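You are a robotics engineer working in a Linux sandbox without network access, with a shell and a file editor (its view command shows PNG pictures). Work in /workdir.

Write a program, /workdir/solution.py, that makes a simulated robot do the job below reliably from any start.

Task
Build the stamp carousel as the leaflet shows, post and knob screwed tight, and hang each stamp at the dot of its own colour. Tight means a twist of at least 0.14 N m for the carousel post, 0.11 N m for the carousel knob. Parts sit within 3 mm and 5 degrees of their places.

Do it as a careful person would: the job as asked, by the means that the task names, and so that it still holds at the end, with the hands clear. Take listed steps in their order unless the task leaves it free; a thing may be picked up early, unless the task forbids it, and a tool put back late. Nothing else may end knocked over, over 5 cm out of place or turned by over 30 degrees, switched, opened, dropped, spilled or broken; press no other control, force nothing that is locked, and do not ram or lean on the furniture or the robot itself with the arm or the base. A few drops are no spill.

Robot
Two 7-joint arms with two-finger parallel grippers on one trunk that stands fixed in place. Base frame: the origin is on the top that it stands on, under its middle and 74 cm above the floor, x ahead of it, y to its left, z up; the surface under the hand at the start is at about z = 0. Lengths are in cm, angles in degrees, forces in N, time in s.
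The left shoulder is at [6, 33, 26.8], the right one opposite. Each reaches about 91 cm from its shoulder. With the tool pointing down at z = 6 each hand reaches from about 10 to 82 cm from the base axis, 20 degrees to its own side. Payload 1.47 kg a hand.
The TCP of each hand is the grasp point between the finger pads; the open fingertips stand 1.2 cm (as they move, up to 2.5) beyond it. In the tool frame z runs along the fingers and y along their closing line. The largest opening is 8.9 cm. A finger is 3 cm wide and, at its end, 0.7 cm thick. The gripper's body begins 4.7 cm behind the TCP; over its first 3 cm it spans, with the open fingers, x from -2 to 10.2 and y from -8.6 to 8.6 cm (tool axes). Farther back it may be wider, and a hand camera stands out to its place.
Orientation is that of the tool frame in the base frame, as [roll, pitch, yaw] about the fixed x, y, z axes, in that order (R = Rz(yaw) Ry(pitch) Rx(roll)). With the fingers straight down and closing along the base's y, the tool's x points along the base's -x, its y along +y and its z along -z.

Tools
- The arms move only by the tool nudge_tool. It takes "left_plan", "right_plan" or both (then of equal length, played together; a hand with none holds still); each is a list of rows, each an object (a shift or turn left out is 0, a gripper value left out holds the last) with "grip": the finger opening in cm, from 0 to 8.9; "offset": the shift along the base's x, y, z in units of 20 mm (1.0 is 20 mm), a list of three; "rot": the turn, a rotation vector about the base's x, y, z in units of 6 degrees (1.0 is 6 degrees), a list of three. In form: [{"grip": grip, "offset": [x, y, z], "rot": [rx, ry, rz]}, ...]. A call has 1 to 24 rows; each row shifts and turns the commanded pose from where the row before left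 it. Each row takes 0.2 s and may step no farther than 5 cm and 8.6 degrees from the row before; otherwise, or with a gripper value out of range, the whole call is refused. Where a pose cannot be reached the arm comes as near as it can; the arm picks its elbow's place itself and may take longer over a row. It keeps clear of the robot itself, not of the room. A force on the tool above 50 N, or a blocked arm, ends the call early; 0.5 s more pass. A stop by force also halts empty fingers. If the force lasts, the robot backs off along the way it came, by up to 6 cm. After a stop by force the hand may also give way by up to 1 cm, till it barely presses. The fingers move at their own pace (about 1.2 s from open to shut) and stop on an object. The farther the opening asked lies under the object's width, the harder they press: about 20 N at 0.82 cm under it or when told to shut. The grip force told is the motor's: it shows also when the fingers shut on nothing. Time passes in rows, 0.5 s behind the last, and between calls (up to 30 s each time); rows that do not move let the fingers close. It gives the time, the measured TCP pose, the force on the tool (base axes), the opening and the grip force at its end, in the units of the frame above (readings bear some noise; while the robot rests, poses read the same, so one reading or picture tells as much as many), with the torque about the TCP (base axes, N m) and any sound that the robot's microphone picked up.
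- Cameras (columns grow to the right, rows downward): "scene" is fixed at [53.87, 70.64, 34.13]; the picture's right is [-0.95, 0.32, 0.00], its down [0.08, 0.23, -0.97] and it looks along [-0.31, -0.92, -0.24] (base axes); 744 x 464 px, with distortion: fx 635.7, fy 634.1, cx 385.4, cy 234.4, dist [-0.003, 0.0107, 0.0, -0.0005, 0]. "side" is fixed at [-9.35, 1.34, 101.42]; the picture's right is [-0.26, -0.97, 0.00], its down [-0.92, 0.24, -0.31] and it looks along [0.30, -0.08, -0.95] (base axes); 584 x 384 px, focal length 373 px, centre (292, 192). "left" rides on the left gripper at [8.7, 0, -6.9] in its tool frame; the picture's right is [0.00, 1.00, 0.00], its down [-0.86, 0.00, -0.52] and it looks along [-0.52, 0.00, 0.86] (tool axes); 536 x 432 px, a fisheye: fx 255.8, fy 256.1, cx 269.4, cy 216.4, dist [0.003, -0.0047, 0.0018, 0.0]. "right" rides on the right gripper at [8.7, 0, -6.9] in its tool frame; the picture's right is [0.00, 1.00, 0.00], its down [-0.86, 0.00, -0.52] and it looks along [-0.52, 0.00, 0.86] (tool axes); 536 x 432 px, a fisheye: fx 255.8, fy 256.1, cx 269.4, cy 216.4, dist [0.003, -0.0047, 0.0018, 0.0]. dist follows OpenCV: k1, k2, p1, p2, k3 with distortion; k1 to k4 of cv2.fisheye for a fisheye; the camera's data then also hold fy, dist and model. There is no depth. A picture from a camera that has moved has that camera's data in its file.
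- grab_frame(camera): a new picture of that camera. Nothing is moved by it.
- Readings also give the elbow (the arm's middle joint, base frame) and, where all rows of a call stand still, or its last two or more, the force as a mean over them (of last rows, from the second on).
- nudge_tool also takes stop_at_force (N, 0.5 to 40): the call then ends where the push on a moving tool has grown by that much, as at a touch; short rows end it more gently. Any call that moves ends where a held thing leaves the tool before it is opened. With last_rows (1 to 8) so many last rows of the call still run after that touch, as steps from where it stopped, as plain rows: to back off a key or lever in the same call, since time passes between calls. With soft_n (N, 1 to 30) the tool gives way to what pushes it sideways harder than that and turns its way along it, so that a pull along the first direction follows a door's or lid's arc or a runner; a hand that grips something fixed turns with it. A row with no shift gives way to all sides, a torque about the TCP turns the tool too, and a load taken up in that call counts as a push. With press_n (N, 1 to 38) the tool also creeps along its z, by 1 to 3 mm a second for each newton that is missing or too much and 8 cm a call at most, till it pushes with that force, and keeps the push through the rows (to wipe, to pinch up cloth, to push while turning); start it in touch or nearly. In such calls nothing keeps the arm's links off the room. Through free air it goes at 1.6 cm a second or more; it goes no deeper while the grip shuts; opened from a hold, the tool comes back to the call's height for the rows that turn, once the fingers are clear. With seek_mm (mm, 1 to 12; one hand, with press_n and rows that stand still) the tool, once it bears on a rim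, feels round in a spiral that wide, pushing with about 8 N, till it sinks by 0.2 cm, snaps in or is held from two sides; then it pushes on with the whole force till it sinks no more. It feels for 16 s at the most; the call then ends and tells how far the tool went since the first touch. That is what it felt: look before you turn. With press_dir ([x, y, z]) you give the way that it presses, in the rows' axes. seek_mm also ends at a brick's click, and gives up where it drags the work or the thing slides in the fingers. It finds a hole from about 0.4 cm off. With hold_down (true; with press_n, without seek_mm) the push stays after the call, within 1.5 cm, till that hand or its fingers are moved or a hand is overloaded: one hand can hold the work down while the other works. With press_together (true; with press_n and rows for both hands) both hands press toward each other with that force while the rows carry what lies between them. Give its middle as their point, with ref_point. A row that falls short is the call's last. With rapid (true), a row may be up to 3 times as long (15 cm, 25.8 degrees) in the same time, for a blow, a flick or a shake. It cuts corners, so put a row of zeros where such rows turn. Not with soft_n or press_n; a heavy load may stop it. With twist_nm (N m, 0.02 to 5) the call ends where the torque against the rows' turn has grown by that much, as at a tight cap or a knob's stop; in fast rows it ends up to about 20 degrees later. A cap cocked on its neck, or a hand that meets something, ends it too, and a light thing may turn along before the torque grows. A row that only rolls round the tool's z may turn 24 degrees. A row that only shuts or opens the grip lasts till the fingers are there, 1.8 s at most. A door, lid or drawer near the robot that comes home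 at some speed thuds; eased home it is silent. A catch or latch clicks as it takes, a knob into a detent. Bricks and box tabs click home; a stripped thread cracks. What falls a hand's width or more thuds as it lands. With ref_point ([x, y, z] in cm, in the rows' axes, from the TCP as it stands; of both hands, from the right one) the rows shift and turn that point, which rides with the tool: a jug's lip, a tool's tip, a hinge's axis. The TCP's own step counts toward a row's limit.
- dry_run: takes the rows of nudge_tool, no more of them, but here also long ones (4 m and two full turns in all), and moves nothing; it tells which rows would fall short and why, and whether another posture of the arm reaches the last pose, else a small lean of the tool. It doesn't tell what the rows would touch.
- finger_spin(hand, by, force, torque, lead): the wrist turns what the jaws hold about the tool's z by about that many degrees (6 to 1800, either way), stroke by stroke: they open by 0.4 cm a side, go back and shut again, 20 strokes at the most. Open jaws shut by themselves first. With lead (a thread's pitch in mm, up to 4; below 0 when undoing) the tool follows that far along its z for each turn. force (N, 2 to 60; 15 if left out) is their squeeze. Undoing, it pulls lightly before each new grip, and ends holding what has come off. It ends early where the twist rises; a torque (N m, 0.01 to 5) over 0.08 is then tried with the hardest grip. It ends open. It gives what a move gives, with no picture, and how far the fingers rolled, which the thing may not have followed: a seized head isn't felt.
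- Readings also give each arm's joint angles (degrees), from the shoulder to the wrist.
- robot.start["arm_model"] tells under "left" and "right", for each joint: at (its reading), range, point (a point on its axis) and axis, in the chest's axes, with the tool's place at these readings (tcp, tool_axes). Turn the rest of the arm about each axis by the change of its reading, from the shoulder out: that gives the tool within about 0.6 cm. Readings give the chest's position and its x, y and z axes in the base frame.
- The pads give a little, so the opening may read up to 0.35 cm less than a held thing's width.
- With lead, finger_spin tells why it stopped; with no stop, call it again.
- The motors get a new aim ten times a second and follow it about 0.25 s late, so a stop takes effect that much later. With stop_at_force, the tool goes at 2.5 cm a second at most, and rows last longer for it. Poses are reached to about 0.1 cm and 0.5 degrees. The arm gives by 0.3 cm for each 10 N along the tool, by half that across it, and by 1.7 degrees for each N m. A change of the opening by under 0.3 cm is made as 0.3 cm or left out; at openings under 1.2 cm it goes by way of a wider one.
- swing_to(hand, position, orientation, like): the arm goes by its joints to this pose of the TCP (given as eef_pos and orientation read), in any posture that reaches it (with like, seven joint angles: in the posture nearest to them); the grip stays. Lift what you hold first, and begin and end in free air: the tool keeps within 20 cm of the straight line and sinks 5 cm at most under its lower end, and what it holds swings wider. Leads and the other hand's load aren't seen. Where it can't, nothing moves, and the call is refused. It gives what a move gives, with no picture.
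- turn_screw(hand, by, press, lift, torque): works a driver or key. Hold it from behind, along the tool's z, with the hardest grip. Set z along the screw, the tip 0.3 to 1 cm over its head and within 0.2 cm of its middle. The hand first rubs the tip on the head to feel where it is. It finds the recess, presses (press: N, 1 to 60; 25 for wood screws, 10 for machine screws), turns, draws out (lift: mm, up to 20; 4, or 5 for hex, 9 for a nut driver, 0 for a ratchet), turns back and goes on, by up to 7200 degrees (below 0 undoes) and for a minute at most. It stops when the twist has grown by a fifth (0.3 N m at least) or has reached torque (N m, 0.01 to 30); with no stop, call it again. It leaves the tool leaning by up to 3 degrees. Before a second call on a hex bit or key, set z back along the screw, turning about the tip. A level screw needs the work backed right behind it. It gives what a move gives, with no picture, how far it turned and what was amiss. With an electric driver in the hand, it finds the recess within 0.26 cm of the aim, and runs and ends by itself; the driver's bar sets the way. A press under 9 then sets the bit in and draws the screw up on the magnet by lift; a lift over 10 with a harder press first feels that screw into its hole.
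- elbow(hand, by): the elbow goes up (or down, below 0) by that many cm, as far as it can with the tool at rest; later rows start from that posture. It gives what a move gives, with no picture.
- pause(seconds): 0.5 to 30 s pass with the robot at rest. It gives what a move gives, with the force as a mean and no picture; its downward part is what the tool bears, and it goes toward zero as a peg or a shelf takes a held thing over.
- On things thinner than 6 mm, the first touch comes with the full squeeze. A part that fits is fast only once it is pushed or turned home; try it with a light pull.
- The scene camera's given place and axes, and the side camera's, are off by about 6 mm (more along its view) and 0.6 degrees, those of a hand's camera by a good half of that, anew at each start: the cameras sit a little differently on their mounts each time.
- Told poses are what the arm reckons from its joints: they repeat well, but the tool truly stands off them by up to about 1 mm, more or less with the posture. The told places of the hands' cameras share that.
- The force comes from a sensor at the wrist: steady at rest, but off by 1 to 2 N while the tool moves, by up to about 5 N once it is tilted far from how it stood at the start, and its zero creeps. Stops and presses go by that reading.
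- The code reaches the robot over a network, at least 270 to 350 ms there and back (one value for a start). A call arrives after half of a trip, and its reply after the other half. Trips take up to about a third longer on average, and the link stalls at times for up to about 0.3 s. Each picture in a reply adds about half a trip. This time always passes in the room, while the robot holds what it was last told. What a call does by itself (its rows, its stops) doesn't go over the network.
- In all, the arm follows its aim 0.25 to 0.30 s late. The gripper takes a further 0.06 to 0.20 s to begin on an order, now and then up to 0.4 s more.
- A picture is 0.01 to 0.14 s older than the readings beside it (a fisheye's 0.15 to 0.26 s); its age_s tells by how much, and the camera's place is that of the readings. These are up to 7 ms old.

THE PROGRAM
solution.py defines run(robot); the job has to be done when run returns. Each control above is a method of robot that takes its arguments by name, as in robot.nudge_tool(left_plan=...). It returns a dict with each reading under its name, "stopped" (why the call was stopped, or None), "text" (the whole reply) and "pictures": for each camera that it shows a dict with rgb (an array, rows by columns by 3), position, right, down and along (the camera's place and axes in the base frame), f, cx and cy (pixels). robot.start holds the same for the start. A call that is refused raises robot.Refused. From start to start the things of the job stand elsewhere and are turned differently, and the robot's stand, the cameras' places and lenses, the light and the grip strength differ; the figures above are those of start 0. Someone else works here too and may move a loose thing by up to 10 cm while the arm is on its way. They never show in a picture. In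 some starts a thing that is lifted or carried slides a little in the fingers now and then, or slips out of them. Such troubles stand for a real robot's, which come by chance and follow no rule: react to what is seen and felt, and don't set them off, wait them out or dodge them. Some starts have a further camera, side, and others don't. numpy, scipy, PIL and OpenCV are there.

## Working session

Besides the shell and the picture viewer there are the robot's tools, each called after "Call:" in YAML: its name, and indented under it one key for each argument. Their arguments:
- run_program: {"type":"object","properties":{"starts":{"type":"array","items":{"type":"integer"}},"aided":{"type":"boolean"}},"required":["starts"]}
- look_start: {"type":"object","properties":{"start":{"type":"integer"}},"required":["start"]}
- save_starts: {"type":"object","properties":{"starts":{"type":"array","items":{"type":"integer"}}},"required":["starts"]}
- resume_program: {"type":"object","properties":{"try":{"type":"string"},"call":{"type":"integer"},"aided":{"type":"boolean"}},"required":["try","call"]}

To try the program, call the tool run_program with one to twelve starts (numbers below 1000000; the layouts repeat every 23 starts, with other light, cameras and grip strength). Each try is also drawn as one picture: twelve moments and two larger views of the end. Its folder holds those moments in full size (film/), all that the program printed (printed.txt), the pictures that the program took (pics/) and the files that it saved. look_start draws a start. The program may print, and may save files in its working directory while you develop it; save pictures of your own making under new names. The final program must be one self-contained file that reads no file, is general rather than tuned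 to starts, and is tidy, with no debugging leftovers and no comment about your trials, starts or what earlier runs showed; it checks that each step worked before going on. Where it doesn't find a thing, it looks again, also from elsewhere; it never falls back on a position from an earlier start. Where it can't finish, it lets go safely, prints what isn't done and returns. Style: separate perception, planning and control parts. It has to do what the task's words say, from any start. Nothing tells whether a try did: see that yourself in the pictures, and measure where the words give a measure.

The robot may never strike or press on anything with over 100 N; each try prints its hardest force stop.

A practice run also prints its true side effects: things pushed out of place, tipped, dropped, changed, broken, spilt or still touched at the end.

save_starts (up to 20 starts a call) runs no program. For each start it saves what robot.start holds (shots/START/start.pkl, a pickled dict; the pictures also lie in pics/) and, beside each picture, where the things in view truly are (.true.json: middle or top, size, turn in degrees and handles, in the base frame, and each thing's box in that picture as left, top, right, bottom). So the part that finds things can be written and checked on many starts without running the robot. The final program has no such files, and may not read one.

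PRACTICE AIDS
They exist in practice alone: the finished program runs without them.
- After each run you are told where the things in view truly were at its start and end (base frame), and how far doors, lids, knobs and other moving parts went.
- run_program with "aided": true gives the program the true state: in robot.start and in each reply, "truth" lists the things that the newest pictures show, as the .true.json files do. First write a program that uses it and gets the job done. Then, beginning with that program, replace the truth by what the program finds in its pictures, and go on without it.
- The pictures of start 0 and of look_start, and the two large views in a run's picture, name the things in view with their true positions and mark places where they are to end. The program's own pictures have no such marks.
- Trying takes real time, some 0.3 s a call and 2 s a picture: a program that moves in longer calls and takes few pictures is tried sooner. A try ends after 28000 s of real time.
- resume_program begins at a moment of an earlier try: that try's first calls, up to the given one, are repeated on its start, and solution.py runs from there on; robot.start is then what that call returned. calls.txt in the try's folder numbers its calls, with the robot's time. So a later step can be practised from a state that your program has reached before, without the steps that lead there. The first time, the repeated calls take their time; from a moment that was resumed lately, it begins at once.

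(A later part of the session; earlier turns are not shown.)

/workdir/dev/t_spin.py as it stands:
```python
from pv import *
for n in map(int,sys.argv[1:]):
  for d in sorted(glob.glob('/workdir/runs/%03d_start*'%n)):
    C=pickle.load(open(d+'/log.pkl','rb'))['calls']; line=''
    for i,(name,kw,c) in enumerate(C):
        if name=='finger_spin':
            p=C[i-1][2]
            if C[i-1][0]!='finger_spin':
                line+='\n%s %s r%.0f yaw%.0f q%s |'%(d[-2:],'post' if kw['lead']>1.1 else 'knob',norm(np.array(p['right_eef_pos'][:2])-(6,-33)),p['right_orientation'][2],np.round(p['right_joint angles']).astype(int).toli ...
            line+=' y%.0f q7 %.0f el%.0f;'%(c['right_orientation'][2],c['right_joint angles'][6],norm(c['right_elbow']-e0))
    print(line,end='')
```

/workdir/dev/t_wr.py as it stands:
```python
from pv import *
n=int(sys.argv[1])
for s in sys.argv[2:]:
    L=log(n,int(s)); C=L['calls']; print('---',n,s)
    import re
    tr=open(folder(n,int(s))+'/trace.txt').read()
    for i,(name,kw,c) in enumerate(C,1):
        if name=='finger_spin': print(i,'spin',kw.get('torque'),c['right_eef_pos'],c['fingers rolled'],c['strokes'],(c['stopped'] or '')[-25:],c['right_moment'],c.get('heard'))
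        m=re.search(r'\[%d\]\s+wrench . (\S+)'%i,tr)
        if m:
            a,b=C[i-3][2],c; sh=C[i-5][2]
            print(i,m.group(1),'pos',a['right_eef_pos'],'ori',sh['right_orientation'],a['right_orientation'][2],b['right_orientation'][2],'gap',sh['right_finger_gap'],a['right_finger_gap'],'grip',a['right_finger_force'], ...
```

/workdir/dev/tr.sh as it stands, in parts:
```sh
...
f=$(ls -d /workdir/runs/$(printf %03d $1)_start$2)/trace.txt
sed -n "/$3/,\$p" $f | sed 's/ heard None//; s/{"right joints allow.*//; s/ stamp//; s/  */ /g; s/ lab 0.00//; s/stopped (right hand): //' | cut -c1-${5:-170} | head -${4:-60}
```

```bash
cd /workdir/dev && python3 t_spin.py 47 2>&1 | tail -30; python3 t_wr.py 47 89 93 94 95 96 97 99 103 111 112 2>&1 | tail -40
```

```text
97 knob r37 yaw100 q[30, -18, 7, 137, 2, 60, -64] | y-40 q7 70 el3;
97 knob r37 yaw100 q[30, -18, 8, 138, 3, 60, -64] | y-40 q7 70 el3;
97 knob r37 yaw100 q[30, -18, 7, 138, 2, 60, -64] | y1 q7 30 el2;
99 post r26 yaw51 q[9, -38, 10, 162, 7, 57, -39] | y-89 q7 87 el8;
99 post r26 yaw68 q[20, -38, -1, 162, -1, 56, -48] | y-72 q7 74 el10;
99 post r26 yaw72 q[23, -38, -5, 162, -4, 56, -51] | y-68 q7 70 el10;
99 post r26 yaw72 q[24, -38, -5, 162, -4, 56, -51] | y-68 q7 71 el10;
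99 post r26 yaw73 q[24, -38, -6, 162, -4, 56, -52] | y-67 q7 70 el10;
99 post r26 yaw74 q[24, -38, -6, 162, -4, 56, -52] | y-66 q7 70 el10;
99 post r26 yaw74 q[24, -38, -6, 162, -5, 56, -52] | y-66 q7 70 el10;
99 post r26 yaw74 q[25, -38, -6, 162, -5, 55, -52] | y-66 q7 70 el10;
99 post r26 yaw74 q[24, -38, -6, 162, -5, 56, -51] | y-66 q7 71 el10;
99 post r26 yaw74 q[25, -38, -7, 162, -5, 55, -52] | y-65 q7 70 el10;
99 post r26 yaw74 q[25, -38, -7, 162, -5, 55, -52] | y62 q7 -41 el1;
99 knob r26 yaw93 q[30, -43, -10, 154, -7, 68, -68] | y-47 q7 52 el12;
99 knob r27 yaw75 q[25, -42, -6, 154, -4, 68, -52] | y-65 q7 67 el12;
99 knob r26 yaw72 q[25, -42, -6, 154, -4, 68, -50] | y-68 q7 70 el12;
99 knob r26 yaw72 q[25, -43, -6, 154, -4, 68, -49] | y-68 q7 70 el12;
99 knob r26 yaw72 q[26, -42, -6, 154, -4, 68, -50] | y-68 q7 70 el12;
99 knob r26 yaw72 q[26, -43, -6, 154, -5, 68, -50] | y-68 q7 70 el12;
99 knob r26 yaw73 q[26, -42, -7, 155, -5, 68, -50] | y-68 q7 70 el12;
99 knob r26 yaw72 q[26, -42, -7, 154, -5, 68, -50] | y-67 q7 70 el12;
99 knob r26 yaw72 q[26, -43, -7, 155, -5, 68, -50] | y-68 q7 70 el12;
99 knob r26 yaw72 q[26, -42, -6, 155, -5, 68, -49] | y-68 q7 70 el12;
99 knob r26 yaw72 q[26, -42, -7, 155, -5, 68, -49] | y-68 q7 70 el12;
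99 knob r26 yaw72 q[26, -42, -7, 155, -5, 68, -50] | y-68 q7 70 el12;
99 knob r26 yaw72 q[26, -42, -7, 155, -5, 68, -50] | y-67 q7 70 el12;
99 knob r26 yaw72 q[26, -42, -7, 155, -5, 68, -49] | y-68 q7 70 el12;
99 knob r26 yaw72 q[26, -42, -7, 155, -5, 67, -50] | y-67 q7 70 el12;
99 knob r26 yaw73 q[26, -42, -7, 155, -5, 67, -50] | y-11 q7 22 el7;539 spin 0.155 [31.53, -24.76, 22.21] 140.0 2  [0.06, 0.0, 0.0] None
542 spin 0.155 [31.57, -24.8, 22.16] 140.0 2  [0.05, 0.01, 0.0] None
545 spin 0.155 [31.55, -24.73, 22.09] 140.0 2  [0.05, 0.0, -0.01] None
548 spin 0.155 [31.52, -24.8, 22.08] 140.0 2  [0.07, 0.03, -0.01] None
551 spin 0.155 [31.58, -24.75, 22.03] 140.0 2  [0.06, 0.02, 0.0] None
554 spin 0.155 [31.53, -24.78, 22.05] 140.0 2  [0.06, 0.02, 0.0] None
557 spin 0.155 [31.52, -24.76, 22.01] 140.0 2  [0.04, 0.02, 0.0] None
560 spin 0.155 [31.55, -24.74, 21.96] 140.0 2  [0.06, 0.02, 0.0] None
563 spin 0.155 [31.5, -24.78, 21.93] 63.0 3 e to the torque asked for [0.06, 0.01, 0.0] None
--- 47 112
92 spin 0.07 [33.8, -29.3, 15.73] 140.0 2  [0.02, 0.03, 0.0] None
95 spin 0.07 [33.78, -29.22, 15.76] 140.0 2  [-0.01, 0.02, 0.02] None
98 spin 0.07 [33.79, -29.21, 15.66] 140.0 2  [-0.05, -0.01, 0.0] None
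101 spin 0.07 [33.77, -29.25, 15.6] 140.0 2  [0.0, 0.0, 0.01] None
104 spin 0.07 [33.79, -29.28, 15.57] 140.0 2  [-0.07, 0.01, 0.02] None
107 spin 0.07 [33.77, -29.2, 15.51] 140.0 2  [-0.01, 0.0, 0.02] None
110 spin 0.07 [33.79, -29.24, 15.47] 140.0 2  [0.0, -0.04, 0.01] None
113 spin 0.07 [33.78, -29.2, 15.43] 140.0 2  [-0.01, -0.05, 0.0] None
116 spin 0.07 [33.8, -29.29, 15.4] 140.0 2  [-0.04, 0.01, 0.0] None
119 spin 0.07 [33.77, -29.18, 15.37] 140.0 2  [-0.01, -0.06, -0.01] None
122 spin 0.07 [33.81, -29.2, 15.37] 21.0 2 e to the torque asked for [-0.03, -0.04, -0.02] None
136 0.143 pos [33.98, -28.8, 6.33] ori [179.9, 46.0, 70.1] 60.3 60.0 gap 2.48 2.48 grip 28.1 dM [0.   0.02 0.14] dF [-0.6  0.   0.4] Mshut -0.009999999999999995 Mmove 0.19
142 0.160 pos [33.95, -28.77, 6.28] ori [-179.9, 46.0, 70.0] 60.4 59.9 gap 2.48 2.48 grip 27.7 dM [-0.02  0.02  0.16] dF [-0.1  0.   0.4] Mshut -0.020000000000000004 Mmove 0.20
148 0.250 pos [33.97, -28.77, 6.27] ori [-179.9, 46.0, 70.0] 60.7 60.2 gap 2.48 2.48 grip 27.7 dM [0.03 0.   0.24] dF [-0.8  2.3  0.2] Mshut 0.07 Mmove 0.30
449 spin 0.155 [33.66, -29.33, 21.69] 140.0 2  [-0.02, -0.07, -0.02] None
452 spin 0.155 [33.7, -29.18, 21.63] 140.0 2  [0.01, -0.12, -0.01] None
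455 spin 0.155 [33.75, -29.25, 21.59] 140.0 2  [-0.08, -0.08, -0.01] None
458 spin 0.155 [33.74, -29.21, 21.55] 140.0 2  [-0.06, -0.08, -0.02] None
461 spin 0.155 [33.73, -29.22, 21.55] 140.0 2  [-0.05, -0.15, 0.0] None
464 spin 0.155 [33.73, -29.22, 21.46] 140.0 2  [-0.03, -0.07, 0.0] None
467 spin 0.155 [33.74, -29.21, 21.44] 140.0 2  [-0.08, -0.09, -0.02] None
470 spin 0.155 [33.75, -29.24, 21.4] 140.0 2  [-0.1, -0.06, -0.01] None
473 spin 0.155 [33.72, -29.17, 21.36] 140.0 2  [-0.1, -0.09, -0.02] None
476 spin 0.155 [33.77, -29.24, 21.35] 140.0 2  [-0.11, -0.07, -0.01] None
479 spin 0.155 [33.72, -29.17, 21.29] 140.0 2  [-0.06, -0.08, -0.02] None
482 spin 0.155 [33.73, -29.28, 21.3] 140.0 2  [-0.1, -0.12, -0.02] None
485 spin 0.155 [33.71, -29.15, 21.27] 140.0 2  [-0.11, -0.1, -0.01] None
488 spin 0.155 [33.74, -29.25, 21.25] 140.0 2  [-0.12, -0.07, -0.01] None
491 spin 0.155 [33.73, -29.25, 21.18] 140.0 2  [-0.02, -0.07, 0.0] None
494 spin 0.155 [33.78, -29.22, 21.18] 63.0 3 e to the torque asked for [-0.05, -0.11, -0.01] None
```

```bash
cd /workdir/dev && python3 t_wr.py 47 95 2>&1 | cut -c1-190; python3 t_wr.py 47 89 93 94 96 97 99 103 111 2>&1 | grep -v "140.0 2" | cut -c1-170
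```

```text
--- 47 95
94 spin 0.07 [33.69, -24.79, 15.74] 140.0 2  [0.02, 0.06, 0.0] None
97 spin 0.07 [33.71, -24.71, 15.65] 140.0 2  [0.05, 0.05, 0.0] None
100 spin 0.07 [33.69, -24.79, 15.6] 140.0 2  [0.04, 0.06, 0.0] None
103 spin 0.07 [33.7, -24.73, 15.53] 140.0 2  [0.03, 0.02, 0.0] None
106 spin 0.07 [33.68, -24.79, 15.44] 140.0 2  [0.01, 0.0, 0.0] None
109 spin 0.07 [33.66, -24.77, 15.4] 140.0 2  [0.03, 0.04, 0.0] None
112 spin 0.07 [33.69, -24.77, 15.37] 140.0 2  [0.02, 0.04, 0.0] None
115 spin 0.07 [33.71, -24.78, 15.32] 140.0 2  [0.03, 0.04, -0.01] None
118 spin 0.07 [33.68, -24.77, 15.24] 140.0 2  [0.03, 0.02, 0.0] None
121 spin 0.07 [33.7, -24.78, 15.21] 140.0 2  [0.02, 0.02, 0.01] None
124 spin 0.07 [33.66, -24.75, 15.18] 140.0 2  [0.02, 0.04, 0.0] None
127 spin 0.07 [33.57, -24.75, 15.12] 140.0 2  [0.03, 0.07, 0.01] None
130 spin 0.07 [33.78, -24.87, 15.09] 140.0 2  [0.03, 0.04, 0.0] None
133 spin 0.07 [33.62, -24.67, 15.07] 140.0 2  [0.02, 0.02, 0.0] None
136 spin 0.07 [33.74, -24.84, 15.03] 140.0 2  [-0.01, 0.01, 0.01] None
139 spin 0.07 [33.69, -24.75, 14.98] 140.0 2  [0.03, 0.03, 0.01] None
142 spin 0.07 [33.73, -24.76, 14.97] 38.0 2 e to the torque asked for [0.01, 0.04, 0.02] None
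156 0.117 pos [34.02, -24.47, 6.29] ori [-179.6, 46.1, 55.4] 45.4 45.4 gap 2.48 2.48 grip 21.0 dM [-0.03  0.07  0.1 ] dF [-3.6  0.9  1.4] Mshut 0.019999999999999997 Mmove 0.14
162 0.175 pos [34.09, -24.41, 6.27] ori [-179.5, 46.1, 55.2] 45.7 45.2 gap 2.48 2.48 grip 20.4 dM [ 0.   -0.03  0.16] dF [-2.9  1.   1.2] Mshut 0.0 Mmove 0.19
168 0.120 pos [33.99, -24.48, 6.26] ori [-179.9, 45.7, 54.8] 45.4 44.9 gap 2.48 2.48 grip 20.9 dM [-0.09  0.1   0.1 ] dF [-3.3  1.5  1.2] Mshut 0.03 Mmove 0.12
174 0.166 pos [33.98, -24.51, 6.27] ori [-179.8, 46.0, 55.2] 45.4 45.4 gap 2.48 2.45 grip 20.9 dM [-0.04  0.13  0.15] dF [-4.7  0.4  2.1] Mshut -0.02 Mmove 0.15
180 0.162 pos [33.96, -24.51, 6.28] ori [-179.8, 46.1, 55.0] 45.4 45.4 gap 2.48 2.45 grip 20.8 dM [-0.04  0.09  0.15] dF [-3.7  0.2  1.9] Mshut -0.019999999999999997 Mmove 0.15
186 0.158 pos [33.96, -24.49, 6.26] ori [-180.0, 46.1, 55.1] 45.1 45.1 gap 2.48 2.45 grip 21.0 dM [-0.02  0.12  0.14] dF [-5.   0.6  2.3] Mshut -0.03 Mmove 0.16
192 0.164 pos [33.98, -24.5, 6.24] ori [179.9, 45.9, 55.1] 45.6 45.4 gap 2.48 2.45 grip 21.1 dM [-0.05  0.    0.15] dF [-4.3  0.   2. ] Mshut 0.02 Mmove 0.14
198 0.135 pos [33.97, -24.49, 6.27] ori [179.9, 46.2, 54.8] 45.3 45.3 gap 2.48 2.45 grip 21.2 dM [0.01 0.11 0.12] dF [-4.3  0.4  1.9] Mshut -0.03 Mmove 0.16
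212 spin 0.07 [33.68, -24.77, 15.13] 140.0 3  [0.02, 0.03, 0.01] None
215 spin 0.07 [33.72, -24.8, 15.11] 140.0 3  [0.02, -0.02, 0.02] None
218 spin 0.07 [33.71, -24.81, 15.03] 140.0 2  [-0.01, -0.01, 0.01] None
221 spin 0.07 [33.69, -24.76, 14.98] 140.0 2  [-0.01, 0.01, 0.0] None
224 spin 0.07 [33.71, -24.79, 14.9] 140.0 2  [0.0, -0.02, 0.01] None
227 spin 0.07 [33.69, -24.75, 14.85] 140.0 2  [0.02, -0.02, 0.0] None
230 spin 0.07 [33.7, -24.81, 14.84] 140.0 2  [0.0, 0.0, 0.01] None
233 spin 0.07 [33.67, -24.71, 14.79] 140.0 2  [0.02, 0.0, 0.0] None
236 spin 0.07 [33.7, -24.81, 14.78] 140.0 2  [0.02, -0.02, 0.01] None
239 spin 0.07 [33.69, -24.77, 14.68] 140.0 2  [0.01, -0.05, 0.01] None
242 spin 0.07 [33.73, -24.83, 14.71] 140.0 2  [0.01, -0.01, 0.0] None
245 spin 0.07 [33.69, -24.79, 14.62] 140.0 2  [0.02, -0.02, 0.01] None
248 spin 0.07 [33.72, -24.78, 14.58] 140.0 2  [0.04, 0.0, 0.0] None
251 spin 0.07 [33.7, -24.77, 14.58] 1.0 2 e to the torque asked for [0.04, 0.02, 0.0] None
265 0.077 pos [33.83, -24.28, 6.3] ori [-179.8, 45.8, 85.1] 75.2 75.2 gap 2.48 2.48 grip 21.3 dM [-0.03  0.04  0.07] dF [-1.6 -0.9  0.7] Mshut 0.0 Mmove 0.12
271 0.071 pos [33.83, -24.3, 6.3] ori [-179.6, 46.1, 85.3] 75.2 75.2 gap 2.48 2.48 grip 21.0 dM [0.01 0.03 0.06] dF [-2.   0.3  0.5] Mshut -0.04 Mmove 0.10
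277 0.183 pos [33.83, -24.32, 6.3] ori [-179.7, 46.1, 85.4] 75.2 74.7 gap 2.48 2.48 grip 21.2 dM [-0.04  0.04  0.17] dF [-2.8 -1.   1.1] Mshut -0.009999999999999998 Mmove 0.18
791 spin 0.155 [33.73, -24.89, 21.75] 140.0 2  [0.04, 0.05, 0.01] None
794 spin 0.155 [33.67, -24.65, 21.74] 140.0 2  [0.04, 0.03, 0.01] None
797 spin 0.155 [33.74, -24.89, 21.69] 140.0 2  [0.0, 0.04, 0.02] None
800 spin 0.155 [33.65, -24.72, 21.69] 140.0 2  [0.02, 0.09, 0.02] None
803 spin 0.155 [33.59, -24.83, 21.59] 140.0 2  [0.03, 0.05, 0.02] None
806 spin 0.155 [33.66, -24.77, 21.58] 140.0 2  [0.04, 0.06, 0.01] None
809 spin 0.155 [33.69, -24.82, 21.57] 140.0 2  [0.02, 0.02, 0.01] None
812 spin 0.155 [33.67, -24.75, 21.48] 140.0 2  [0.0, 0.01, 0.0] None
815 spin 0.155 [33.7, -24.8, 21.44] 140.0 2  [0.0, 0.0, 0.01] None
818 spin 0.155 [33.67, -24.75, 21.46] 140.0 2  [-0.02, 0.01, 0.01] None
821 spin 0.155 [33.71, -24.8, 21.41] 140.0 2  [-0.01, 0.03, 0.01] None
824 spin 0.155 [33.69, -24.79, 21.36] 140.0 2  [-0.02, 0.03, 0.01] None
827 spin 0.155 [33.68, -24.77, 21.31] 140.0 2  [-0.03, 0.01, 0.01] None
830 spin 0.155 [33.69, -24.8, 21.35] 140.0 2  [-0.03, -0.01, 0.01] None
833 spin 0.155 [33.67, -24.77, 21.26] 140.0 2  [-0.02, -0.01, 0.0] None
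836 spin 0.155 [33.68, -24.77, 21.22] 102.0 3 e to the torque asked for [-0.04, 0.01, 0.02] None
--- 47 89
122 spin 0.07 [33.79, -29.25, 15.32] 31.0 2 e to the torque asked for [-0.05, -0.02, -0.01] None
136 0.166 pos [33.93, -28.78, 6.21] ori [-180.0, 45.9, 79.7] 70.3 70.3 gap 2.48 2.48 grip 28.0 dM [0.   0.01 0.16] dF [-1.1  0.   0. ] Mshut -0.03 Mmove 0.18
142 0.244 pos [33.93, -28.8, 6.28] ori [-179.7, 46.0, 80.3] 70.5 70.0 gap 2.48 2.48 grip 28.5 dM [ 0.01 -0.01  0.24] dF [-0.8  0.   0.3] Mshut 0.010000000000000009 Mmove 
705 spin 0.155 [33.76, -29.3, 21.15] 41.0 2 e to the torque asked for [0.08, -0.06, -0.03] None
--- 47 93
109 spin 0.07 [31.12, -3.67, 15.25] 21.0 2 e to the torque asked for [-0.09, 0.01, 0.0] None
123 0.155 pos [31.05, -3.22, 6.26] ori [-180.0, 46.0, 110.0] 100.5 100.0 gap 2.48 2.48 grip 27.5 dM [ 0.02 -0.04  0.14] dF [-2.9 -0.9  1.1] Mshut -0.02 Mmove 0.17
129 0.238 pos [31.04, -3.19, 6.22] ori [-179.6, 46.1, 110.3] 100.9 100.0 gap 2.48 2.48 grip 27.6 dM [-0.02 -0.05  0.22] dF [-3.4 -1.1  0.6] Mshut -0.02 Mmove 0.22
494 spin 0.155 [31.17, -3.63, 22.07] 41.0 2 e to the torque asked for [-0.07, 0.09, 0.01] None
--- 47 94
105 spin 0.07 [32.73, -4.33, 15.36] 20.0 2 e to the torque asked for [0.02, -0.02, 0.0] None
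119 0.126 pos [32.81, -3.85, 6.32] ori [-179.9, 46.0, 90.1] 80.3 80.3 gap 2.49 2.49 grip 28.4 dM [0.01 0.01 0.12] dF [-1.1 -0.1  0.3] Mshut -0.03 Mmove 0.15
125 0.143 pos [32.82, -3.75, 6.29] ori [-179.7, 46.0, 90.5] 80.6 80.1 gap 2.49 2.49 grip 28.2 dM [0.   0.05 0.14] dF [-0.3  2.2 -0.4] Mshut 0.019999999999999997 Mmove 0.1
131 0.134 pos [32.82, -3.81, 6.25] ori [-179.9, 46.0, 90.2] 80.4 80.2 gap 2.49 2.49 grip 27.9 dM [0.04 0.02 0.13] dF [-0.7  0.1  0.1] Mshut 0.01 Mmove 0.17
137 0.120 pos [32.79, -3.84, 6.24] ori [-179.7, 46.0, 90.4] 80.6 80.2 gap 2.49 2.49 grip 27.5 dM [0.03 0.   0.11] dF [-2.  -1.7  1.3] Mshut 0.05 Mmove 0.20
143 0.162 pos [32.8, -3.78, 6.28] ori [179.8, 46.2, 89.8] 80.5 80.0 gap 2.49 2.49 grip 27.6 dM [0.1  0.01 0.16] dF [0.  2.3 0.1] Mshut 0.01 Mmove 0.20
149 0.174 pos [32.8, -3.82, 6.28] ori [-179.6, 46.1, 90.2] 80.5 80.0 gap 2.49 2.49 grip 27.8 dM [-0.07  0.07  0.17] dF [-0.7 -0.5  0. ] Mshut -0.01 Mmove 0.20
554 spin 0.155 [32.73, -4.35, 21.81] 60.0 2 e to the torque asked for [0.1, -0.04, 0.0] None
--- 47 96
105 spin 0.07 [36.58, -21.44, 15.24] 21.0 2 e to the torque asked for [-0.03, -0.03, -0.01] None
119 0.124 pos [36.68, -20.98, 6.28] ori [-179.8, 46.1, 90.1] 80.4 80.4 gap 2.48 2.48 grip 27.9 dM [ 0.04 -0.02  0.11] dF [-2.3 -0.2  0.4] Mshut -0.11 Mmove 0.19
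125 0.184 pos [36.67, -21.02, 6.3] ori [-179.8, 46.1, 90.2] 80.7 80.2 gap 2.48 2.48 grip 27.6 dM [0.   0.03 0.17] dF [-2.7 -0.2  0.3] Mshut -0.13 Mmove 0.17
475 spin 0.155 [36.54, -21.43, 21.8] 63.0 3 e to the torque asked for [-0.02, -0.07, -0.01] None
--- 47 97
92 spin 0.07 [35.36, -10.04, 15.27] 21.0 2 e to the torque asked for [0.05, -0.07, -0.02] None
106 0.130 pos [35.35, -9.6, 6.28] ori [179.9, 45.9, 104.8] 95.2 95.2 gap 2.48 2.48 grip 24.6 dM [-0.01  0.01  0.11] dF [-3.8 -0.7  1.2] Mshut 0.01 Mmove 0.14
112 0.243 pos [35.35, -9.63, 6.26] ori [-179.9, 46.0, 105.2] 95.8 95.8 gap 2.48 2.48 grip 24.8 dM [ 0.05 -0.01  0.22] dF [-4.6 -1.4  1.6] Mshut 0.0 Mmove 0.26
454 spin 0.155 [35.36, -9.98, 21.18] 81.0 3 e to the torque asked for [0.16, -0.05, 0.02] None
--- 47 99
109 spin 0.07 [31.09, -24.67, 15.26] 27.0 2 e to the torque asked for [0.04, -0.02, -0.01] None
123 0.147 pos [31.18, -24.29, 6.27] ori [-179.7, 45.9, 90.1] 80.4 80.4 gap 2.48 2.48 grip 28.0 dM [ 0.05 -0.03  0.14] dF [-1.9 -1.6  1.4] Mshut -0.05 Mmove 0.14
129 0.201 pos [31.18, -24.26, 6.31] ori [-179.6, 46.0, 90.1] 80.5 80.0 gap 2.48 2.48 grip 27.7 dM [-0.05 -0.01  0.19] dF [-2.2  0.4  0.1] Mshut -0.03 Mmove 0.25
570 spin 0.155 [31.1, -24.68, 21.15] 80.0 3 e to the torque asked for [-0.03, -0.02, -0.01] None
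--- 47 103
123 spin 0.07 [28.83, -32.87, 15.35] 40.0 2 e to the torque asked for [-0.12, -0.05, 0.01] None
137 0.098 pos [28.98, -32.54, 6.31] ori [179.8, 46.0, 69.9] 60.0 60.0 gap 2.48 2.48 grip 27.9 dM [ 0.03 -0.02  0.11] dF [ 2.1 -1.4  0.1] Mshut 0.03 Mmove 0.18
143 0.218 pos [29.03, -32.47, 6.28] ori [179.9, 46.0, 69.8] 60.5 60.0 gap 2.48 2.48 grip 28.0 dM [ 0.07 -0.01  0.21] dF [-1.6  0.1  0.5] Mshut -0.05000000000000002 Mmove 
518 spin 0.155 [28.78, -32.9, 21.16] 80.0 3 e to the torque asked for [-0.1, -0.08, 0.0] None
--- 47 111
90 spin 0.07 [31.46, -24.76, 15.76] 140.0 3  [0.02, 0.06, 0.0] None
120 spin 0.07 [31.51, -24.77, 15.38] 27.0 2 e to the torque asked for [0.03, 0.01, -0.01] None
134 0.155 pos [31.73, -24.23, 6.28] ori [-179.9, 46.0, 79.9] 70.3 70.3 gap 2.49 2.49 grip 23.1 dM [-0.01  0.    0.13] dF [-3.9  0.7  0.9] Mshut -0.030000000000000002 Mmov
140 0.133 pos [31.75, -24.2, 6.31] ori [-179.6, 46.2, 80.4] 70.5 70.0 gap 2.49 2.49 grip 23.1 dM [0.01 0.09 0.11] dF [-3.4  0.9  0.8] Mshut -0.009999999999999998 Mmove 0.
146 0.029 pos [31.72, -24.3, 6.29] ori [-179.8, 46.0, 80.0] 70.3 69.8 gap 2.49 2.49 grip 22.9 dM [-0.01  0.07  0.02] dF [-2.2 -1.4  0.9] Mshut -0.039999999999999994 Mmove
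152 0.159 pos [31.77, -24.23, 6.25] ori [-179.8, 46.2, 80.1] 70.2 70.2 gap 2.49 2.49 grip 23.1 dM [ 0.05 -0.04  0.14] dF [-2.8  1.4  0.1] Mshut -0.04 Mmove 0.14
158 0.094 pos [31.76, -24.26, 6.29] ori [-179.6, 46.2, 80.5] 70.6 70.1 gap 2.49 2.49 grip 23.3 dM [0.04 0.04 0.08] dF [-1.6  1.6  0.1] Mshut 0.01 Mmove 0.11
164 0.194 pos [31.76, -24.26, 6.3] ori [-179.7, 46.1, 80.0] 70.6 70.2 gap 2.49 2.49 grip 22.5 dM [-0.01 -0.02  0.19] dF [-1.6 -2.   1. ] Mshut 0.0 Mmove 0.25
563 spin 0.155 [31.5, -24.78, 21.93] 63.0 3 e to the torque asked for [0.06, 0.01, 0.0] None
```

```bash
cd /workdir && cat src/60_arm.py
```

```text
# =============================================================================
# Control
# =============================================================================

class Dropped(Trouble):
    """The held part left the fingers."""


class Refusal(Trouble):
    """The robot would not do what was asked, and did not move."""


class Arm:
    """One arm: its latest readings, the pose that it was last told, and its plain moves."""
    ROW_SHIFT, ROW_TURN, MOST_ROWS = 2.0, 6.0, 24
    SPIN = 140

    def __init__(self, robot, side):
        self.robot, self.side, self.reading = robot, side, robot.start
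        self.chain = Chain(robot.start["arm_model"][side], np.array(robot.start["chest position"], float))
        self.aim = self.pose
        self.held_width, self.shunned = None, []

    def _read(self, name):
        return np.array(self.reading[f"{self.side}_{name}"], float)

    @property
    def pose(self):
        angles = Rotation.from_euler("xyz", self._read("orientation"), degrees=True)
        return Pose(self._read("eef_pos"), angles.as_matrix())

    @property
    def joints(self):
        return self._read("joint angles")

    @property
    def gap(self):
        return round(float(self._read("finger_gap")), 1)

    @property
    def force(self):
        return self._read("contact_force")

    @property
    def moment(self):
        return self._read("moment")

    def spheres(self, hand=True):
        tool = hand_spheres(self.gap)
        links, centres = self.chain.bodies(self.joints, tool)
        links = np.column_stack([links[0], self.chain.spheres[:, 3]])
        if not hand:
            return links[self.chain.sphere_link < 6]
        return np.vstack([links, np.column_stack([centres[0], tool[:, 3]])])

    def _call(self, control, **arguments):
        """Run one control and return why it stopped, or an empty string."""
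        try:
            self.reading = getattr(self.robot, control)(**arguments)
        except self.robot.Refused as refusal:
            raise Refusal(f"the robot refused a call of {control}") from refusal
        stopped = self.reading["stopped"] or ""
        if self.held_width and (self.gap < self.held_width - 0.6 or "left the tool" in stopped):
            self.held_width, self.aim = None, self.pose
            raise Dropped("the part slipped out of the fingers")
        return stopped

    def _rows(self, rows, **options):
        return self._call("nudge_tool", **{f"{self.side}_plan": rows}, **options)

    def swing(self, posture, splits=3):
        """Go to the posture by the joints and tell whether the robot would; a refused swing is cut in two."""
        start, goal = self.joints, self.chain.pose(posture)
        try:
            stopped = self._call("swing_to", hand=self.side, position=goal.pos.tolist(),
                                 orientation=goal.angles, like=posture.tolist())
        except Refusal:
            return splits > 0 and self.swing((start + posture) / 2, splits - 1) and self.swing(posture, splits - 1)
        self.aim = self.pose if stopped else goal
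        if stopped and "left the tool" not in stopped:
            raise Trouble(f"a swing ended early: {stopped}")
        return not stopped or self.swing(posture, splits)

    def move(self, goal, step=1.5, touch=None):
        """Go straight to the goal. With touch, stop at that force and tell whether it was felt."""
        start = self.aim
        shift, rotation = goal.pos - start.pos, rotvec(goal.rot @ start.rot.T)
        count = int(max(1, np.ceil(norm(shift) / step), np.ceil(norm(rotation) / self.ROW_TURN)))
        if count > self.MOST_ROWS:
            return self.move(start.toward(goal, 0.5), step, touch) or self.move(goal, step, touch)
        row = {"offset": (shift / count / self.ROW_SHIFT).tolist(), "rot": (rotation / count / self.ROW_TURN).tolist()}
        stopped = self._rows([row] * count, **({"stop_at_force": touch} if touch else {}))
        self.aim = self.pose if stopped else goal
        if "left the tool" in stopped:
            return self.move(goal, step, touch)
        if "as was asked" in stopped:
            self.aim = start.toward(goal, np.clip((self.pose.pos - start.pos) @ shift / (shift @ shift + 1e-9), 0, 1))
        elif stopped or pose_distance(self.pose, goal) > 1.0:
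            self.aim = self.pose
            self.shunned += [] if "passed its limit" in stopped else [goal]
            raise Trouble(f"a move ended early: {stopped or 'it fell short'}")
        return bool(stopped)

    def settle(self, goal, tolerance=0.05):
        """Go to the goal, and take out what is left between it and the tool's pose."""
        self.move(goal)
        for _ in range(2):
            if norm(goal.pos - self.pose.pos) > tolerance:
                self.move(self.aim.shifted(goal.pos - self.pose.pos))

    def seek(self, force):
        """Press down, feeling round for a hole, till the held part sinks no more."""
        self._rows([{}] * 2, press_n=force, press_dir=[0, 0, -1], seek_mm=3)
        self.aim = self.pose

    def spin(self, lead, torque):
        """Wind the open, upright hand back and screw down what stands between its fingers by one stroke.

        The stroke keeps to the middle of the wrist's range, so that the rest of the arm stays calm.
        Tells whether the part came to its seat, and whether at that torque.
        """
        halfway = turn(UP, (self.joints[6] + self.SPIN / 2) / 2)
        for _ in range(2):
            self.move(self.aim.turned(halfway, self.aim.pos))
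        stopped = self._call("finger_spin", hand=self.side, by=self.SPIN, lead=lead, torque=torque)
        self.aim = self.pose
        return bool(stopped) or self.reading["fingers rolled"] < self.SPIN / 7, "rose to the torque" in stopped

    def open(self, gap):
        self.held_width = None
        if abs(gap - self.gap) > 0.25:
            self._rows([{"grip": gap}])

    def unload(self, gap, axis):
        """Open the fingers, and return the clockwise twist that they gave about the upright through a point.

        It is felt as the change on letting go, since the wrist's sensor is steady only while the tool rests.
        """
        self.rest()
        moment, force = self.moment, self.force
        self.open(gap)
        self.rest()
        return (moment - self.moment + np.cross((self.pose.pos - axis) / 100, force - self.force))[2]

    def shut(self):
        """Shut the fingers and return the width of what they hold."""
        self._rows([{"grip": 0.0}])
        return self.gap

    def frame(self):
        return self.robot.grab_frame(camera=self.side)["pictures"][self.side]

    def rest(self, seconds=0.5):
        self._call("pause", seconds=seconds)
```

```bash
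cd /workdir && ls runs/047_start95 runs/047_start95/film; ls runs/047_start95/pics | head -50 | tr '\n' ' '
```

```text
runs/047_start95:
calls.txt
film
film.png
log.pkl
pics
printed.txt
solution.py
trace.txt

runs/047_start95/film:
00_0s.png
01_58s.png
02_126s.png
03_206s.png
04_342s.png
05_553s.png
06_795s.png
07_1105s.png
08_1365s.png
09_1685s.png
10_1982s.png
11_2399s.png
000_left.json 000_left.png 000_right.json 000_right.png 000_scene.json 000_scene.png 000_side.json 000_side.png 002_right.json 002_right.png 010_right.json 010_right.png 014_right.json 014_right.png 017_right.json 017_right.png 021_right.json 021_right.png 025_right.json 025_right.png 028_right.json 028_right.png 032_right.json 032_right.png 036_right.json 036_right.png 040_right.json 040_right.png 046_right.json 046_right.png 050_right.json 050_right.png 059_right.json 059_right.png 068_right.json 068_right.png 078_right.json 078_right.png 089_right.json 089_right.png 097_right.json 097_right.png 1005_right.json 1005_right.png 1009_right.json 1009_right.png 1017_right.json 1017_right.png 1020_right.json 1020_right.png # NOTES (dev helpers in dev/: cam.py ctl.py; views in v/)
```

```bash
cd /workdir && grep -n "screw the post" runs/047_start95/trace.txt | head; sed -n '/screw the post/,$p' runs/047_start95/trace.txt | grep -v "nudge\|pause" | sed 's/ heard None//; s/{"right joints allow.*//; s/  */ /g' | cut -c1-220 | head -70
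```

```text
24:[91] ===== screw the post tight cpu 41 clock 214.6
67:[199] PRINT Trying to screw the post tight: the post does not take the twist.
[91] ===== screw the post tight cpu 41 clock 214.6
[94] SPINTEXT 3 / right_finger_force: 0.1 / right_joint angles: [-22.4, -39.2, 38.1, 156.6, 27.1, 59.2, -39.8] / right_elbow: [-6.89, -24.2, 52.11] / chest position: [-0.02, 0.0, 26.81] / chest axes: [[1.0, 0.0, 0.0], [0
[94] ~ finger_spin [33.69, -24.79, 15.74] [0.4, -0.1, 0.0] {'fingers rolled': 140.0, 'strokes': 2}
[97] SPINTEXT 63 / right_finger_force: 0.0 / right_joint angles: [-24.0, -39.9, 39.7, 156.6, 28.4, 59.6, 68.9] / right_elbow: [-7.0, -23.61, 51.89] / chest position: [-0.02, 0.0, 26.81] / chest axes: [[1.0, 0.0, 0.0], [0
[97] ~ finger_spin [33.71, -24.71, 15.65] [0.3, -0.3, 0.3] {'fingers rolled': 140.0, 'strokes': 2}
[100] SPINTEXT 3 / right_finger_force: 0.1 / right_joint angles: [-14.4, -36.3, 30.8, 157.5, 21.2, 56.4, 76.1] / right_elbow: [-6.59, -27.02, 53.11] / chest position: [-0.02, 0.0, 26.81] / chest axes: [[1.0, 0.0, 0.0], [
[100] ~ finger_spin [33.69, -24.79, 15.6] [0.4, -0.2, 0.4] {'fingers rolled': 140.0, 'strokes': 2}
[103] SPINTEXT .73 / right_finger_force: 0.1 / right_joint angles: [-8.6, -34.2, 25.1, 157.6, 17.0, 55.3, 73.4] / right_elbow: [-6.08, -28.89, 53.7] / chest position: [-0.02, 0.0, 26.81] / chest axes: [[1.0, 0.0, 0.0], [
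[103] ~ finger_spin [33.7, -24.73, 15.53] [0.1, -0.2, 0.0] {'fingers rolled': 140.0, 'strokes': 2}
[106] SPINTEXT .73 / right_finger_force: 0.2 / right_joint angles: [-7.2, -34.1, 23.9, 158.0, 16.0, 54.6, 70.9] / right_elbow: [-6.1, -29.31, 53.68] / chest position: [-0.02, 0.0, 26.81] / chest axes: [[1.0, 0.0, 0.0], [
[106] ~ finger_spin [33.68, -24.79, 15.44] [0.0, -0.1, 0.1] {'fingers rolled': 140.0, 'strokes': 2}
[109] SPINTEXT .63 / right_finger_force: 0.0 / right_joint angles: [-6.3, -33.8, 22.7, 158.1, 15.7, 54.5, 70.1] / right_elbow: [-5.99, -29.6, 53.81] / chest position: [-0.02, 0.0, 26.81] / chest axes: [[1.0, 0.0, 0.0], [
[109] ~ finger_spin [33.66, -24.77, 15.4] [0.3, -0.1, -0.1] {'fingers rolled': 140.0, 'strokes': 2}
[112] SPINTEXT .73 / right_finger_force: 0.1 / right_joint angles: [-6.0, -33.5, 22.7, 157.9, 15.1, 54.5, 70.6] / right_elbow: [-5.8, -29.71, 53.91] / chest position: [-0.02, 0.0, 26.81] / chest axes: [[1.0, 0.0, 0.0], [
[112] ~ finger_spin [33.69, -24.77, 15.37] [0.3, -0.2, -0.1] {'fingers rolled': 140.0, 'strokes': 2}
[115] SPINTEXT .73 / right_finger_force: 0.0 / right_joint angles: [-5.6, -33.6, 22.4, 158.2, 14.9, 54.1, 70.0] / right_elbow: [-5.88, -29.78, 53.9] / chest position: [-0.02, 0.0, 26.81] / chest axes: [[1.0, 0.0, 0.0], [
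[115] ~ finger_spin [33.71, -24.78, 15.32] [0.3, -0.2, -0.1] {'fingers rolled': 140.0, 'strokes': 2}
[118] SPINTEXT 1.73 / right_finger_force: 0.0 / right_joint angles: [-5.3, -33.1, 21.9, 158.1, 14.9, 54.2, 70.3] / right_elbow: [-5.7, -29.9, 54.0] / chest position: [-0.02, 0.0, 26.81] / chest axes: [[1.0, 0.0, 0.0], [0
[118] ~ finger_spin [33.68, -24.77, 15.24] [0.1, -0.2, 0.1] {'fingers rolled': 140.0, 'strokes': 2}
[121] SPINTEXT 63 / right_finger_force: 0.0 / right_joint angles: [-5.2, -33.0, 22.0, 158.1, 14.4, 54.0, 70.5] / right_elbow: [-5.68, -29.99, 53.99] / chest position: [-0.02, 0.0, 26.81] / chest axes: [[1.0, 0.0, 0.0], [
[121] ~ finger_spin [33.7, -24.78, 15.21] [0.1, -0.1, 0.1] {'fingers rolled': 140.0, 'strokes': 2}
[124] SPINTEXT .63 / right_finger_force: 0.0 / right_joint angles: [-4.7, -33.2, 21.5, 158.4, 14.6, 53.7, 69.6] / right_elbow: [-5.81, -30.1, 53.99] / chest position: [-0.02, 0.0, 26.81] / chest axes: [[1.0, 0.0, 0.0], [
[124] ~ finger_spin [33.66, -24.75, 15.18] [0.2, -0.2, 0.1] {'fingers rolled': 140.0, 'strokes': 2}
[127] SPINTEXT 63 / right_finger_force: 0.0 / right_joint angles: [-4.5, -33.1, 21.5, 158.4, 14.2, 53.8, 70.5] / right_elbow: [-5.72, -30.08, 53.99] / chest position: [-0.02, 0.0, 26.81] / chest axes: [[1.0, 0.0, 0.0], [
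[127] ~ finger_spin [33.57, -24.75, 15.12] [0.4, -0.2, 0.0] {'fingers rolled': 140.0, 'strokes': 2}
[130] SPINTEXT .63 / right_finger_force: 0.0 / right_joint angles: [-4.4, -32.7, 21.1, 158.3, 13.8, 53.3, 69.9] / right_elbow: [-5.51, -30.22, 54.1] / chest position: [-0.02, 0.0, 26.81] / chest axes: [[1.0, 0.0, 0.0], [
[130] ~ finger_spin [33.78, -24.87, 15.09] [0.2, -0.2, 0.2] {'fingers rolled': 140.0, 'strokes': 2}
[133] SPINTEXT 1.63 / right_finger_force: 0.2 / right_joint angles: [-4.2, -33.0, 21.1, 158.4, 14.4, 53.6, 69.9] / right_elbow: [-5.7, -30.18, 54.1] / chest position: [-0.02, 0.0, 26.81] / chest axes: [[1.0, 0.0, 0.0], [
[133] ~ finger_spin [33.62, -24.67, 15.07] [0.1, -0.1, 0.1] {'fingers rolled': 140.0, 'strokes': 2}
[136] SPINTEXT 1.63 / right_finger_force: 0.1 / right_joint angles: [-4.4, -32.6, 21.1, 158.3, 13.7, 53.5, 70.5] / right_elbow: [-5.5, -30.2, 54.11] / chest position: [-0.02, 0.0, 26.81] / chest axes: [[1.0, 0.0, 0.0], [
[136] ~ finger_spin [33.74, -24.84, 15.03] [0.0, 0.0, 0.3] {'fingers rolled': 140.0, 'strokes': 2}
[139] SPINTEXT .73 / right_finger_force: 0.1 / right_joint angles: [-4.2, -33.0, 21.2, 158.7, 14.1, 53.1, 70.0] / right_elbow: [-5.7, -30.31, 53.99] / chest position: [-0.02, 0.0, 26.81] / chest axes: [[1.0, 0.0, 0.0], [
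[139] ~ finger_spin [33.69, -24.75, 14.98] [0.2, -0.2, 0.2] {'fingers rolled': 140.0, 'strokes': 2}
[142] ~ finger_spin the twist at the wrist rose to the torque asked for [33.73, -24.76, 14.97] [0.2, -0.1, 0.2] {'fingers rolled': 38.0, 'strokes': 2}
[148] refit foot True d [-0.05 -0.03 -0. ] yaw 0.0 tilt 0.0 sup 0.91 paint 1.08 lab 0.00
[156] wrench . 0.117 F [-3.7 0.8 1.5]
[162] wrench . 0.175 F [-3.1 1. 1.3]
[168] wrench . 0.120 F [-3.3 1.5 1.1]
[174] wrench . 0.166 F [-4.4 0.2 2.2]
[180] wrench . 0.162 F [-3.6 0.2 2.2]
[186] wrench . 0.158 F [-4.4 0.5 2.7]
[192] wrench . 0.164 F [-4.3 0. 1.9]
[198] wrench . 0.135 F [-4.3 0.5 1.9]
[199] PRINT Trying to screw the post tight: the post does not take the twist.
[205] refit foot True d [ 0.02 0.03 -0. ] yaw 0.0 tilt 0.0 sup 0.98 paint 1.08 lab 0.00
[212] SPINTEXT .63 / right_finger_force: 0.1 / right_joint angles: [-14.2, -35.6, 30.8, 158.0, 21.3, 55.4, 26.7] / right_elbow: [-6.3, -27.11, 53.3] / chest position: [-0.02, 0.0, 26.81] / chest axes: [[1.0, 0.0, 0.0], [
[212] ~ finger_spin [33.68, -24.77, 15.13] [0.1, -0.3, 0.5] {'fingers rolled': 140.0, 'strokes': 3}
[215] SPINTEXT .63 / right_finger_force: 0.0 / right_joint angles: [-3.7, -32.5, 20.3, 158.2, 13.6, 53.5, 49.5] / right_elbow: [-5.47, -30.4, 54.21] / chest position: [-0.02, 0.0, 26.81] / chest axes: [[1.0, 0.0, 0.0], [
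[215] ~ finger_spin [33.72, -24.8, 15.11] [-0.1, -0.3, 0.5] {'fingers rolled': 140.0, 'strokes': 3}
[218] SPINTEXT 1.63 / right_finger_force: 0.0 / right_joint angles: [-5.4, -33.0, 22.0, 158.4, 15.0, 53.5, 68.9] / right_elbow: [-5.59, -29.9, 54.0] / chest position: [-0.02, 0.0, 26.81] / chest axes: [[1.0, 0.0, 0.0], [
[218] ~ finger_spin [33.71, -24.81, 15.03] [-0.2, -0.1, 0.5] {'fingers rolled': 140.0, 'strokes': 2}
[221] SPINTEXT .63 / right_finger_force: 0.1 / right_joint angles: [-5.3, -32.9, 22.0, 158.4, 14.9, 53.4, 70.0] / right_elbow: [-5.59, -29.91, 54.1] / chest position: [-0.02, 0.0, 26.81] / chest axes: [[1.0, 0.0, 0.0], [
[221] ~ finger_spin [33.69, -24.76, 14.98] [0.0, -0.1, 0.4] {'fingers rolled': 140.0, 'strokes': 2}
[224] SPINTEXT .63 / right_finger_force: 0.0 / right_joint angles: [-5.2, -32.9, 22.0, 158.6, 14.7, 53.2, 70.1] / right_elbow: [-5.61, -30.0, 54.08] / chest position: [-0.02, 0.0, 26.81] / chest axes: [[1.0, 0.0, 0.0], [
[224] ~ finger_spin [33.71, -24.79, 14.9] [-0.1, -0.2, 0.3] {'fingers rolled': 140.0, 'strokes': 2}
[227] SPINTEXT .63 / right_finger_force: 0.2 / right_joint angles: [-5.0, -32.8, 21.9, 158.6, 14.7, 53.1, 70.3] / right_elbow: [-5.51, -30.0, 54.09] / chest position: [-0.02, 0.0, 26.81] / chest axes: [[1.0, 0.0, 0.0], [
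[227] ~ finger_spin [33.69, -24.75, 14.85] [-0.2, -0.3, 0.3] {'fingers rolled': 140.0, 'strokes': 2}
[230] SPINTEXT 1.63 / right_finger_force: 0.0 / right_joint angles: [-4.8, -32.4, 21.7, 158.4, 14.1, 53.1, 70.1] / right_elbow: [-5.41, -30.1, 54.1] / chest position: [-0.02, 0.0, 26.81] / chest axes: [[1.0, 0.0, 0.0], [
[230] ~ finger_spin [33.7, -24.81, 14.84] [0.0, -0.2, 0.4] {'fingers rolled': 140.0, 'strokes': 2}
[233] SPINTEXT .63 / right_finger_force: 0.0 / right_joint angles: [-4.5, -32.7, 21.4, 158.8, 14.5, 52.8, 70.1] / right_elbow: [-5.49, -30.21, 54.1] / chest position: [-0.02, 0.0, 26.81] / chest axes: [[1.0, 0.0, 0.0], [
[233] ~ finger_spin [33.67, -24.71, 14.79] [0.0, -0.3, 0.1] {'fingers rolled': 140.0, 'strokes': 2}
[236] SPINTEXT .63 / right_finger_force: 0.0 / right_joint angles: [-4.4, -32.6, 21.2, 158.8, 14.3, 52.8, 69.6] / right_elbow: [-5.49, -30.2, 54.09] / chest position: [-0.02, 0.0, 26.81] / chest axes: [[1.0, 0.0, 0.0], [
[236] ~ finger_spin [33.7, -24.81, 14.78] [-0.2, -0.3, 0.3] {'fingers rolled': 140.0, 'strokes': 2}
[239] SPINTEXT 63 / right_finger_force: 0.0 / right_joint angles: [-4.5, -32.4, 21.6, 158.8, 14.1, 52.6, 70.6] / right_elbow: [-5.42, -30.18, 54.19] / chest position: [-0.02, 0.0, 26.81] / chest axes: [[1.0, 0.0, 0.0], [
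[239] ~ finger_spin [33.69, -24.77, 14.68] [-0.3, -0.2, 0.3] {'fingers rolled': 140.0, 'strokes': 2}
[242] SPINTEXT .63 / right_finger_force: 0.2 / right_joint angles: [-4.1, -32.2, 20.9, 158.7, 13.9, 52.7, 69.8] / right_elbow: [-5.28, -30.31, 54.2] / chest position: [-0.02, 0.0, 26.81] / chest axes: [[1.0, 0.0, 0.0], [
[242] ~ finger_spin [33.73, -24.83, 14.71] [0.0, -0.2, 0.4] {'fingers rolled': 140.0, 'strokes': 2}
[245] SPINTEXT .63 / right_finger_force: 0.0 / right_joint angles: [-4.1, -32.2, 21.0, 158.9, 14.1, 52.4, 69.7] / right_elbow: [-5.31, -30.32, 54.2] / chest position: [-0.02, 0.0, 26.81] / chest axes: [[1.0, 0.0, 0.0], [
[245] ~ finger_spin [33.69, -24.79, 14.62] [-0.1, -0.3, 0.5] {'fingers rolled': 140.0, 'strokes': 2}
[248] SPINTEXT 63 / right_finger_force: 0.1 / right_joint angles: [-4.2, -32.1, 21.1, 158.8, 14.0, 52.4, 70.3] / right_elbow: [-5.31, -30.29, 54.21] / chest position: [-0.02, 0.0, 26.81] / chest axes: [[1.0, 0.0, 0.0], [
```

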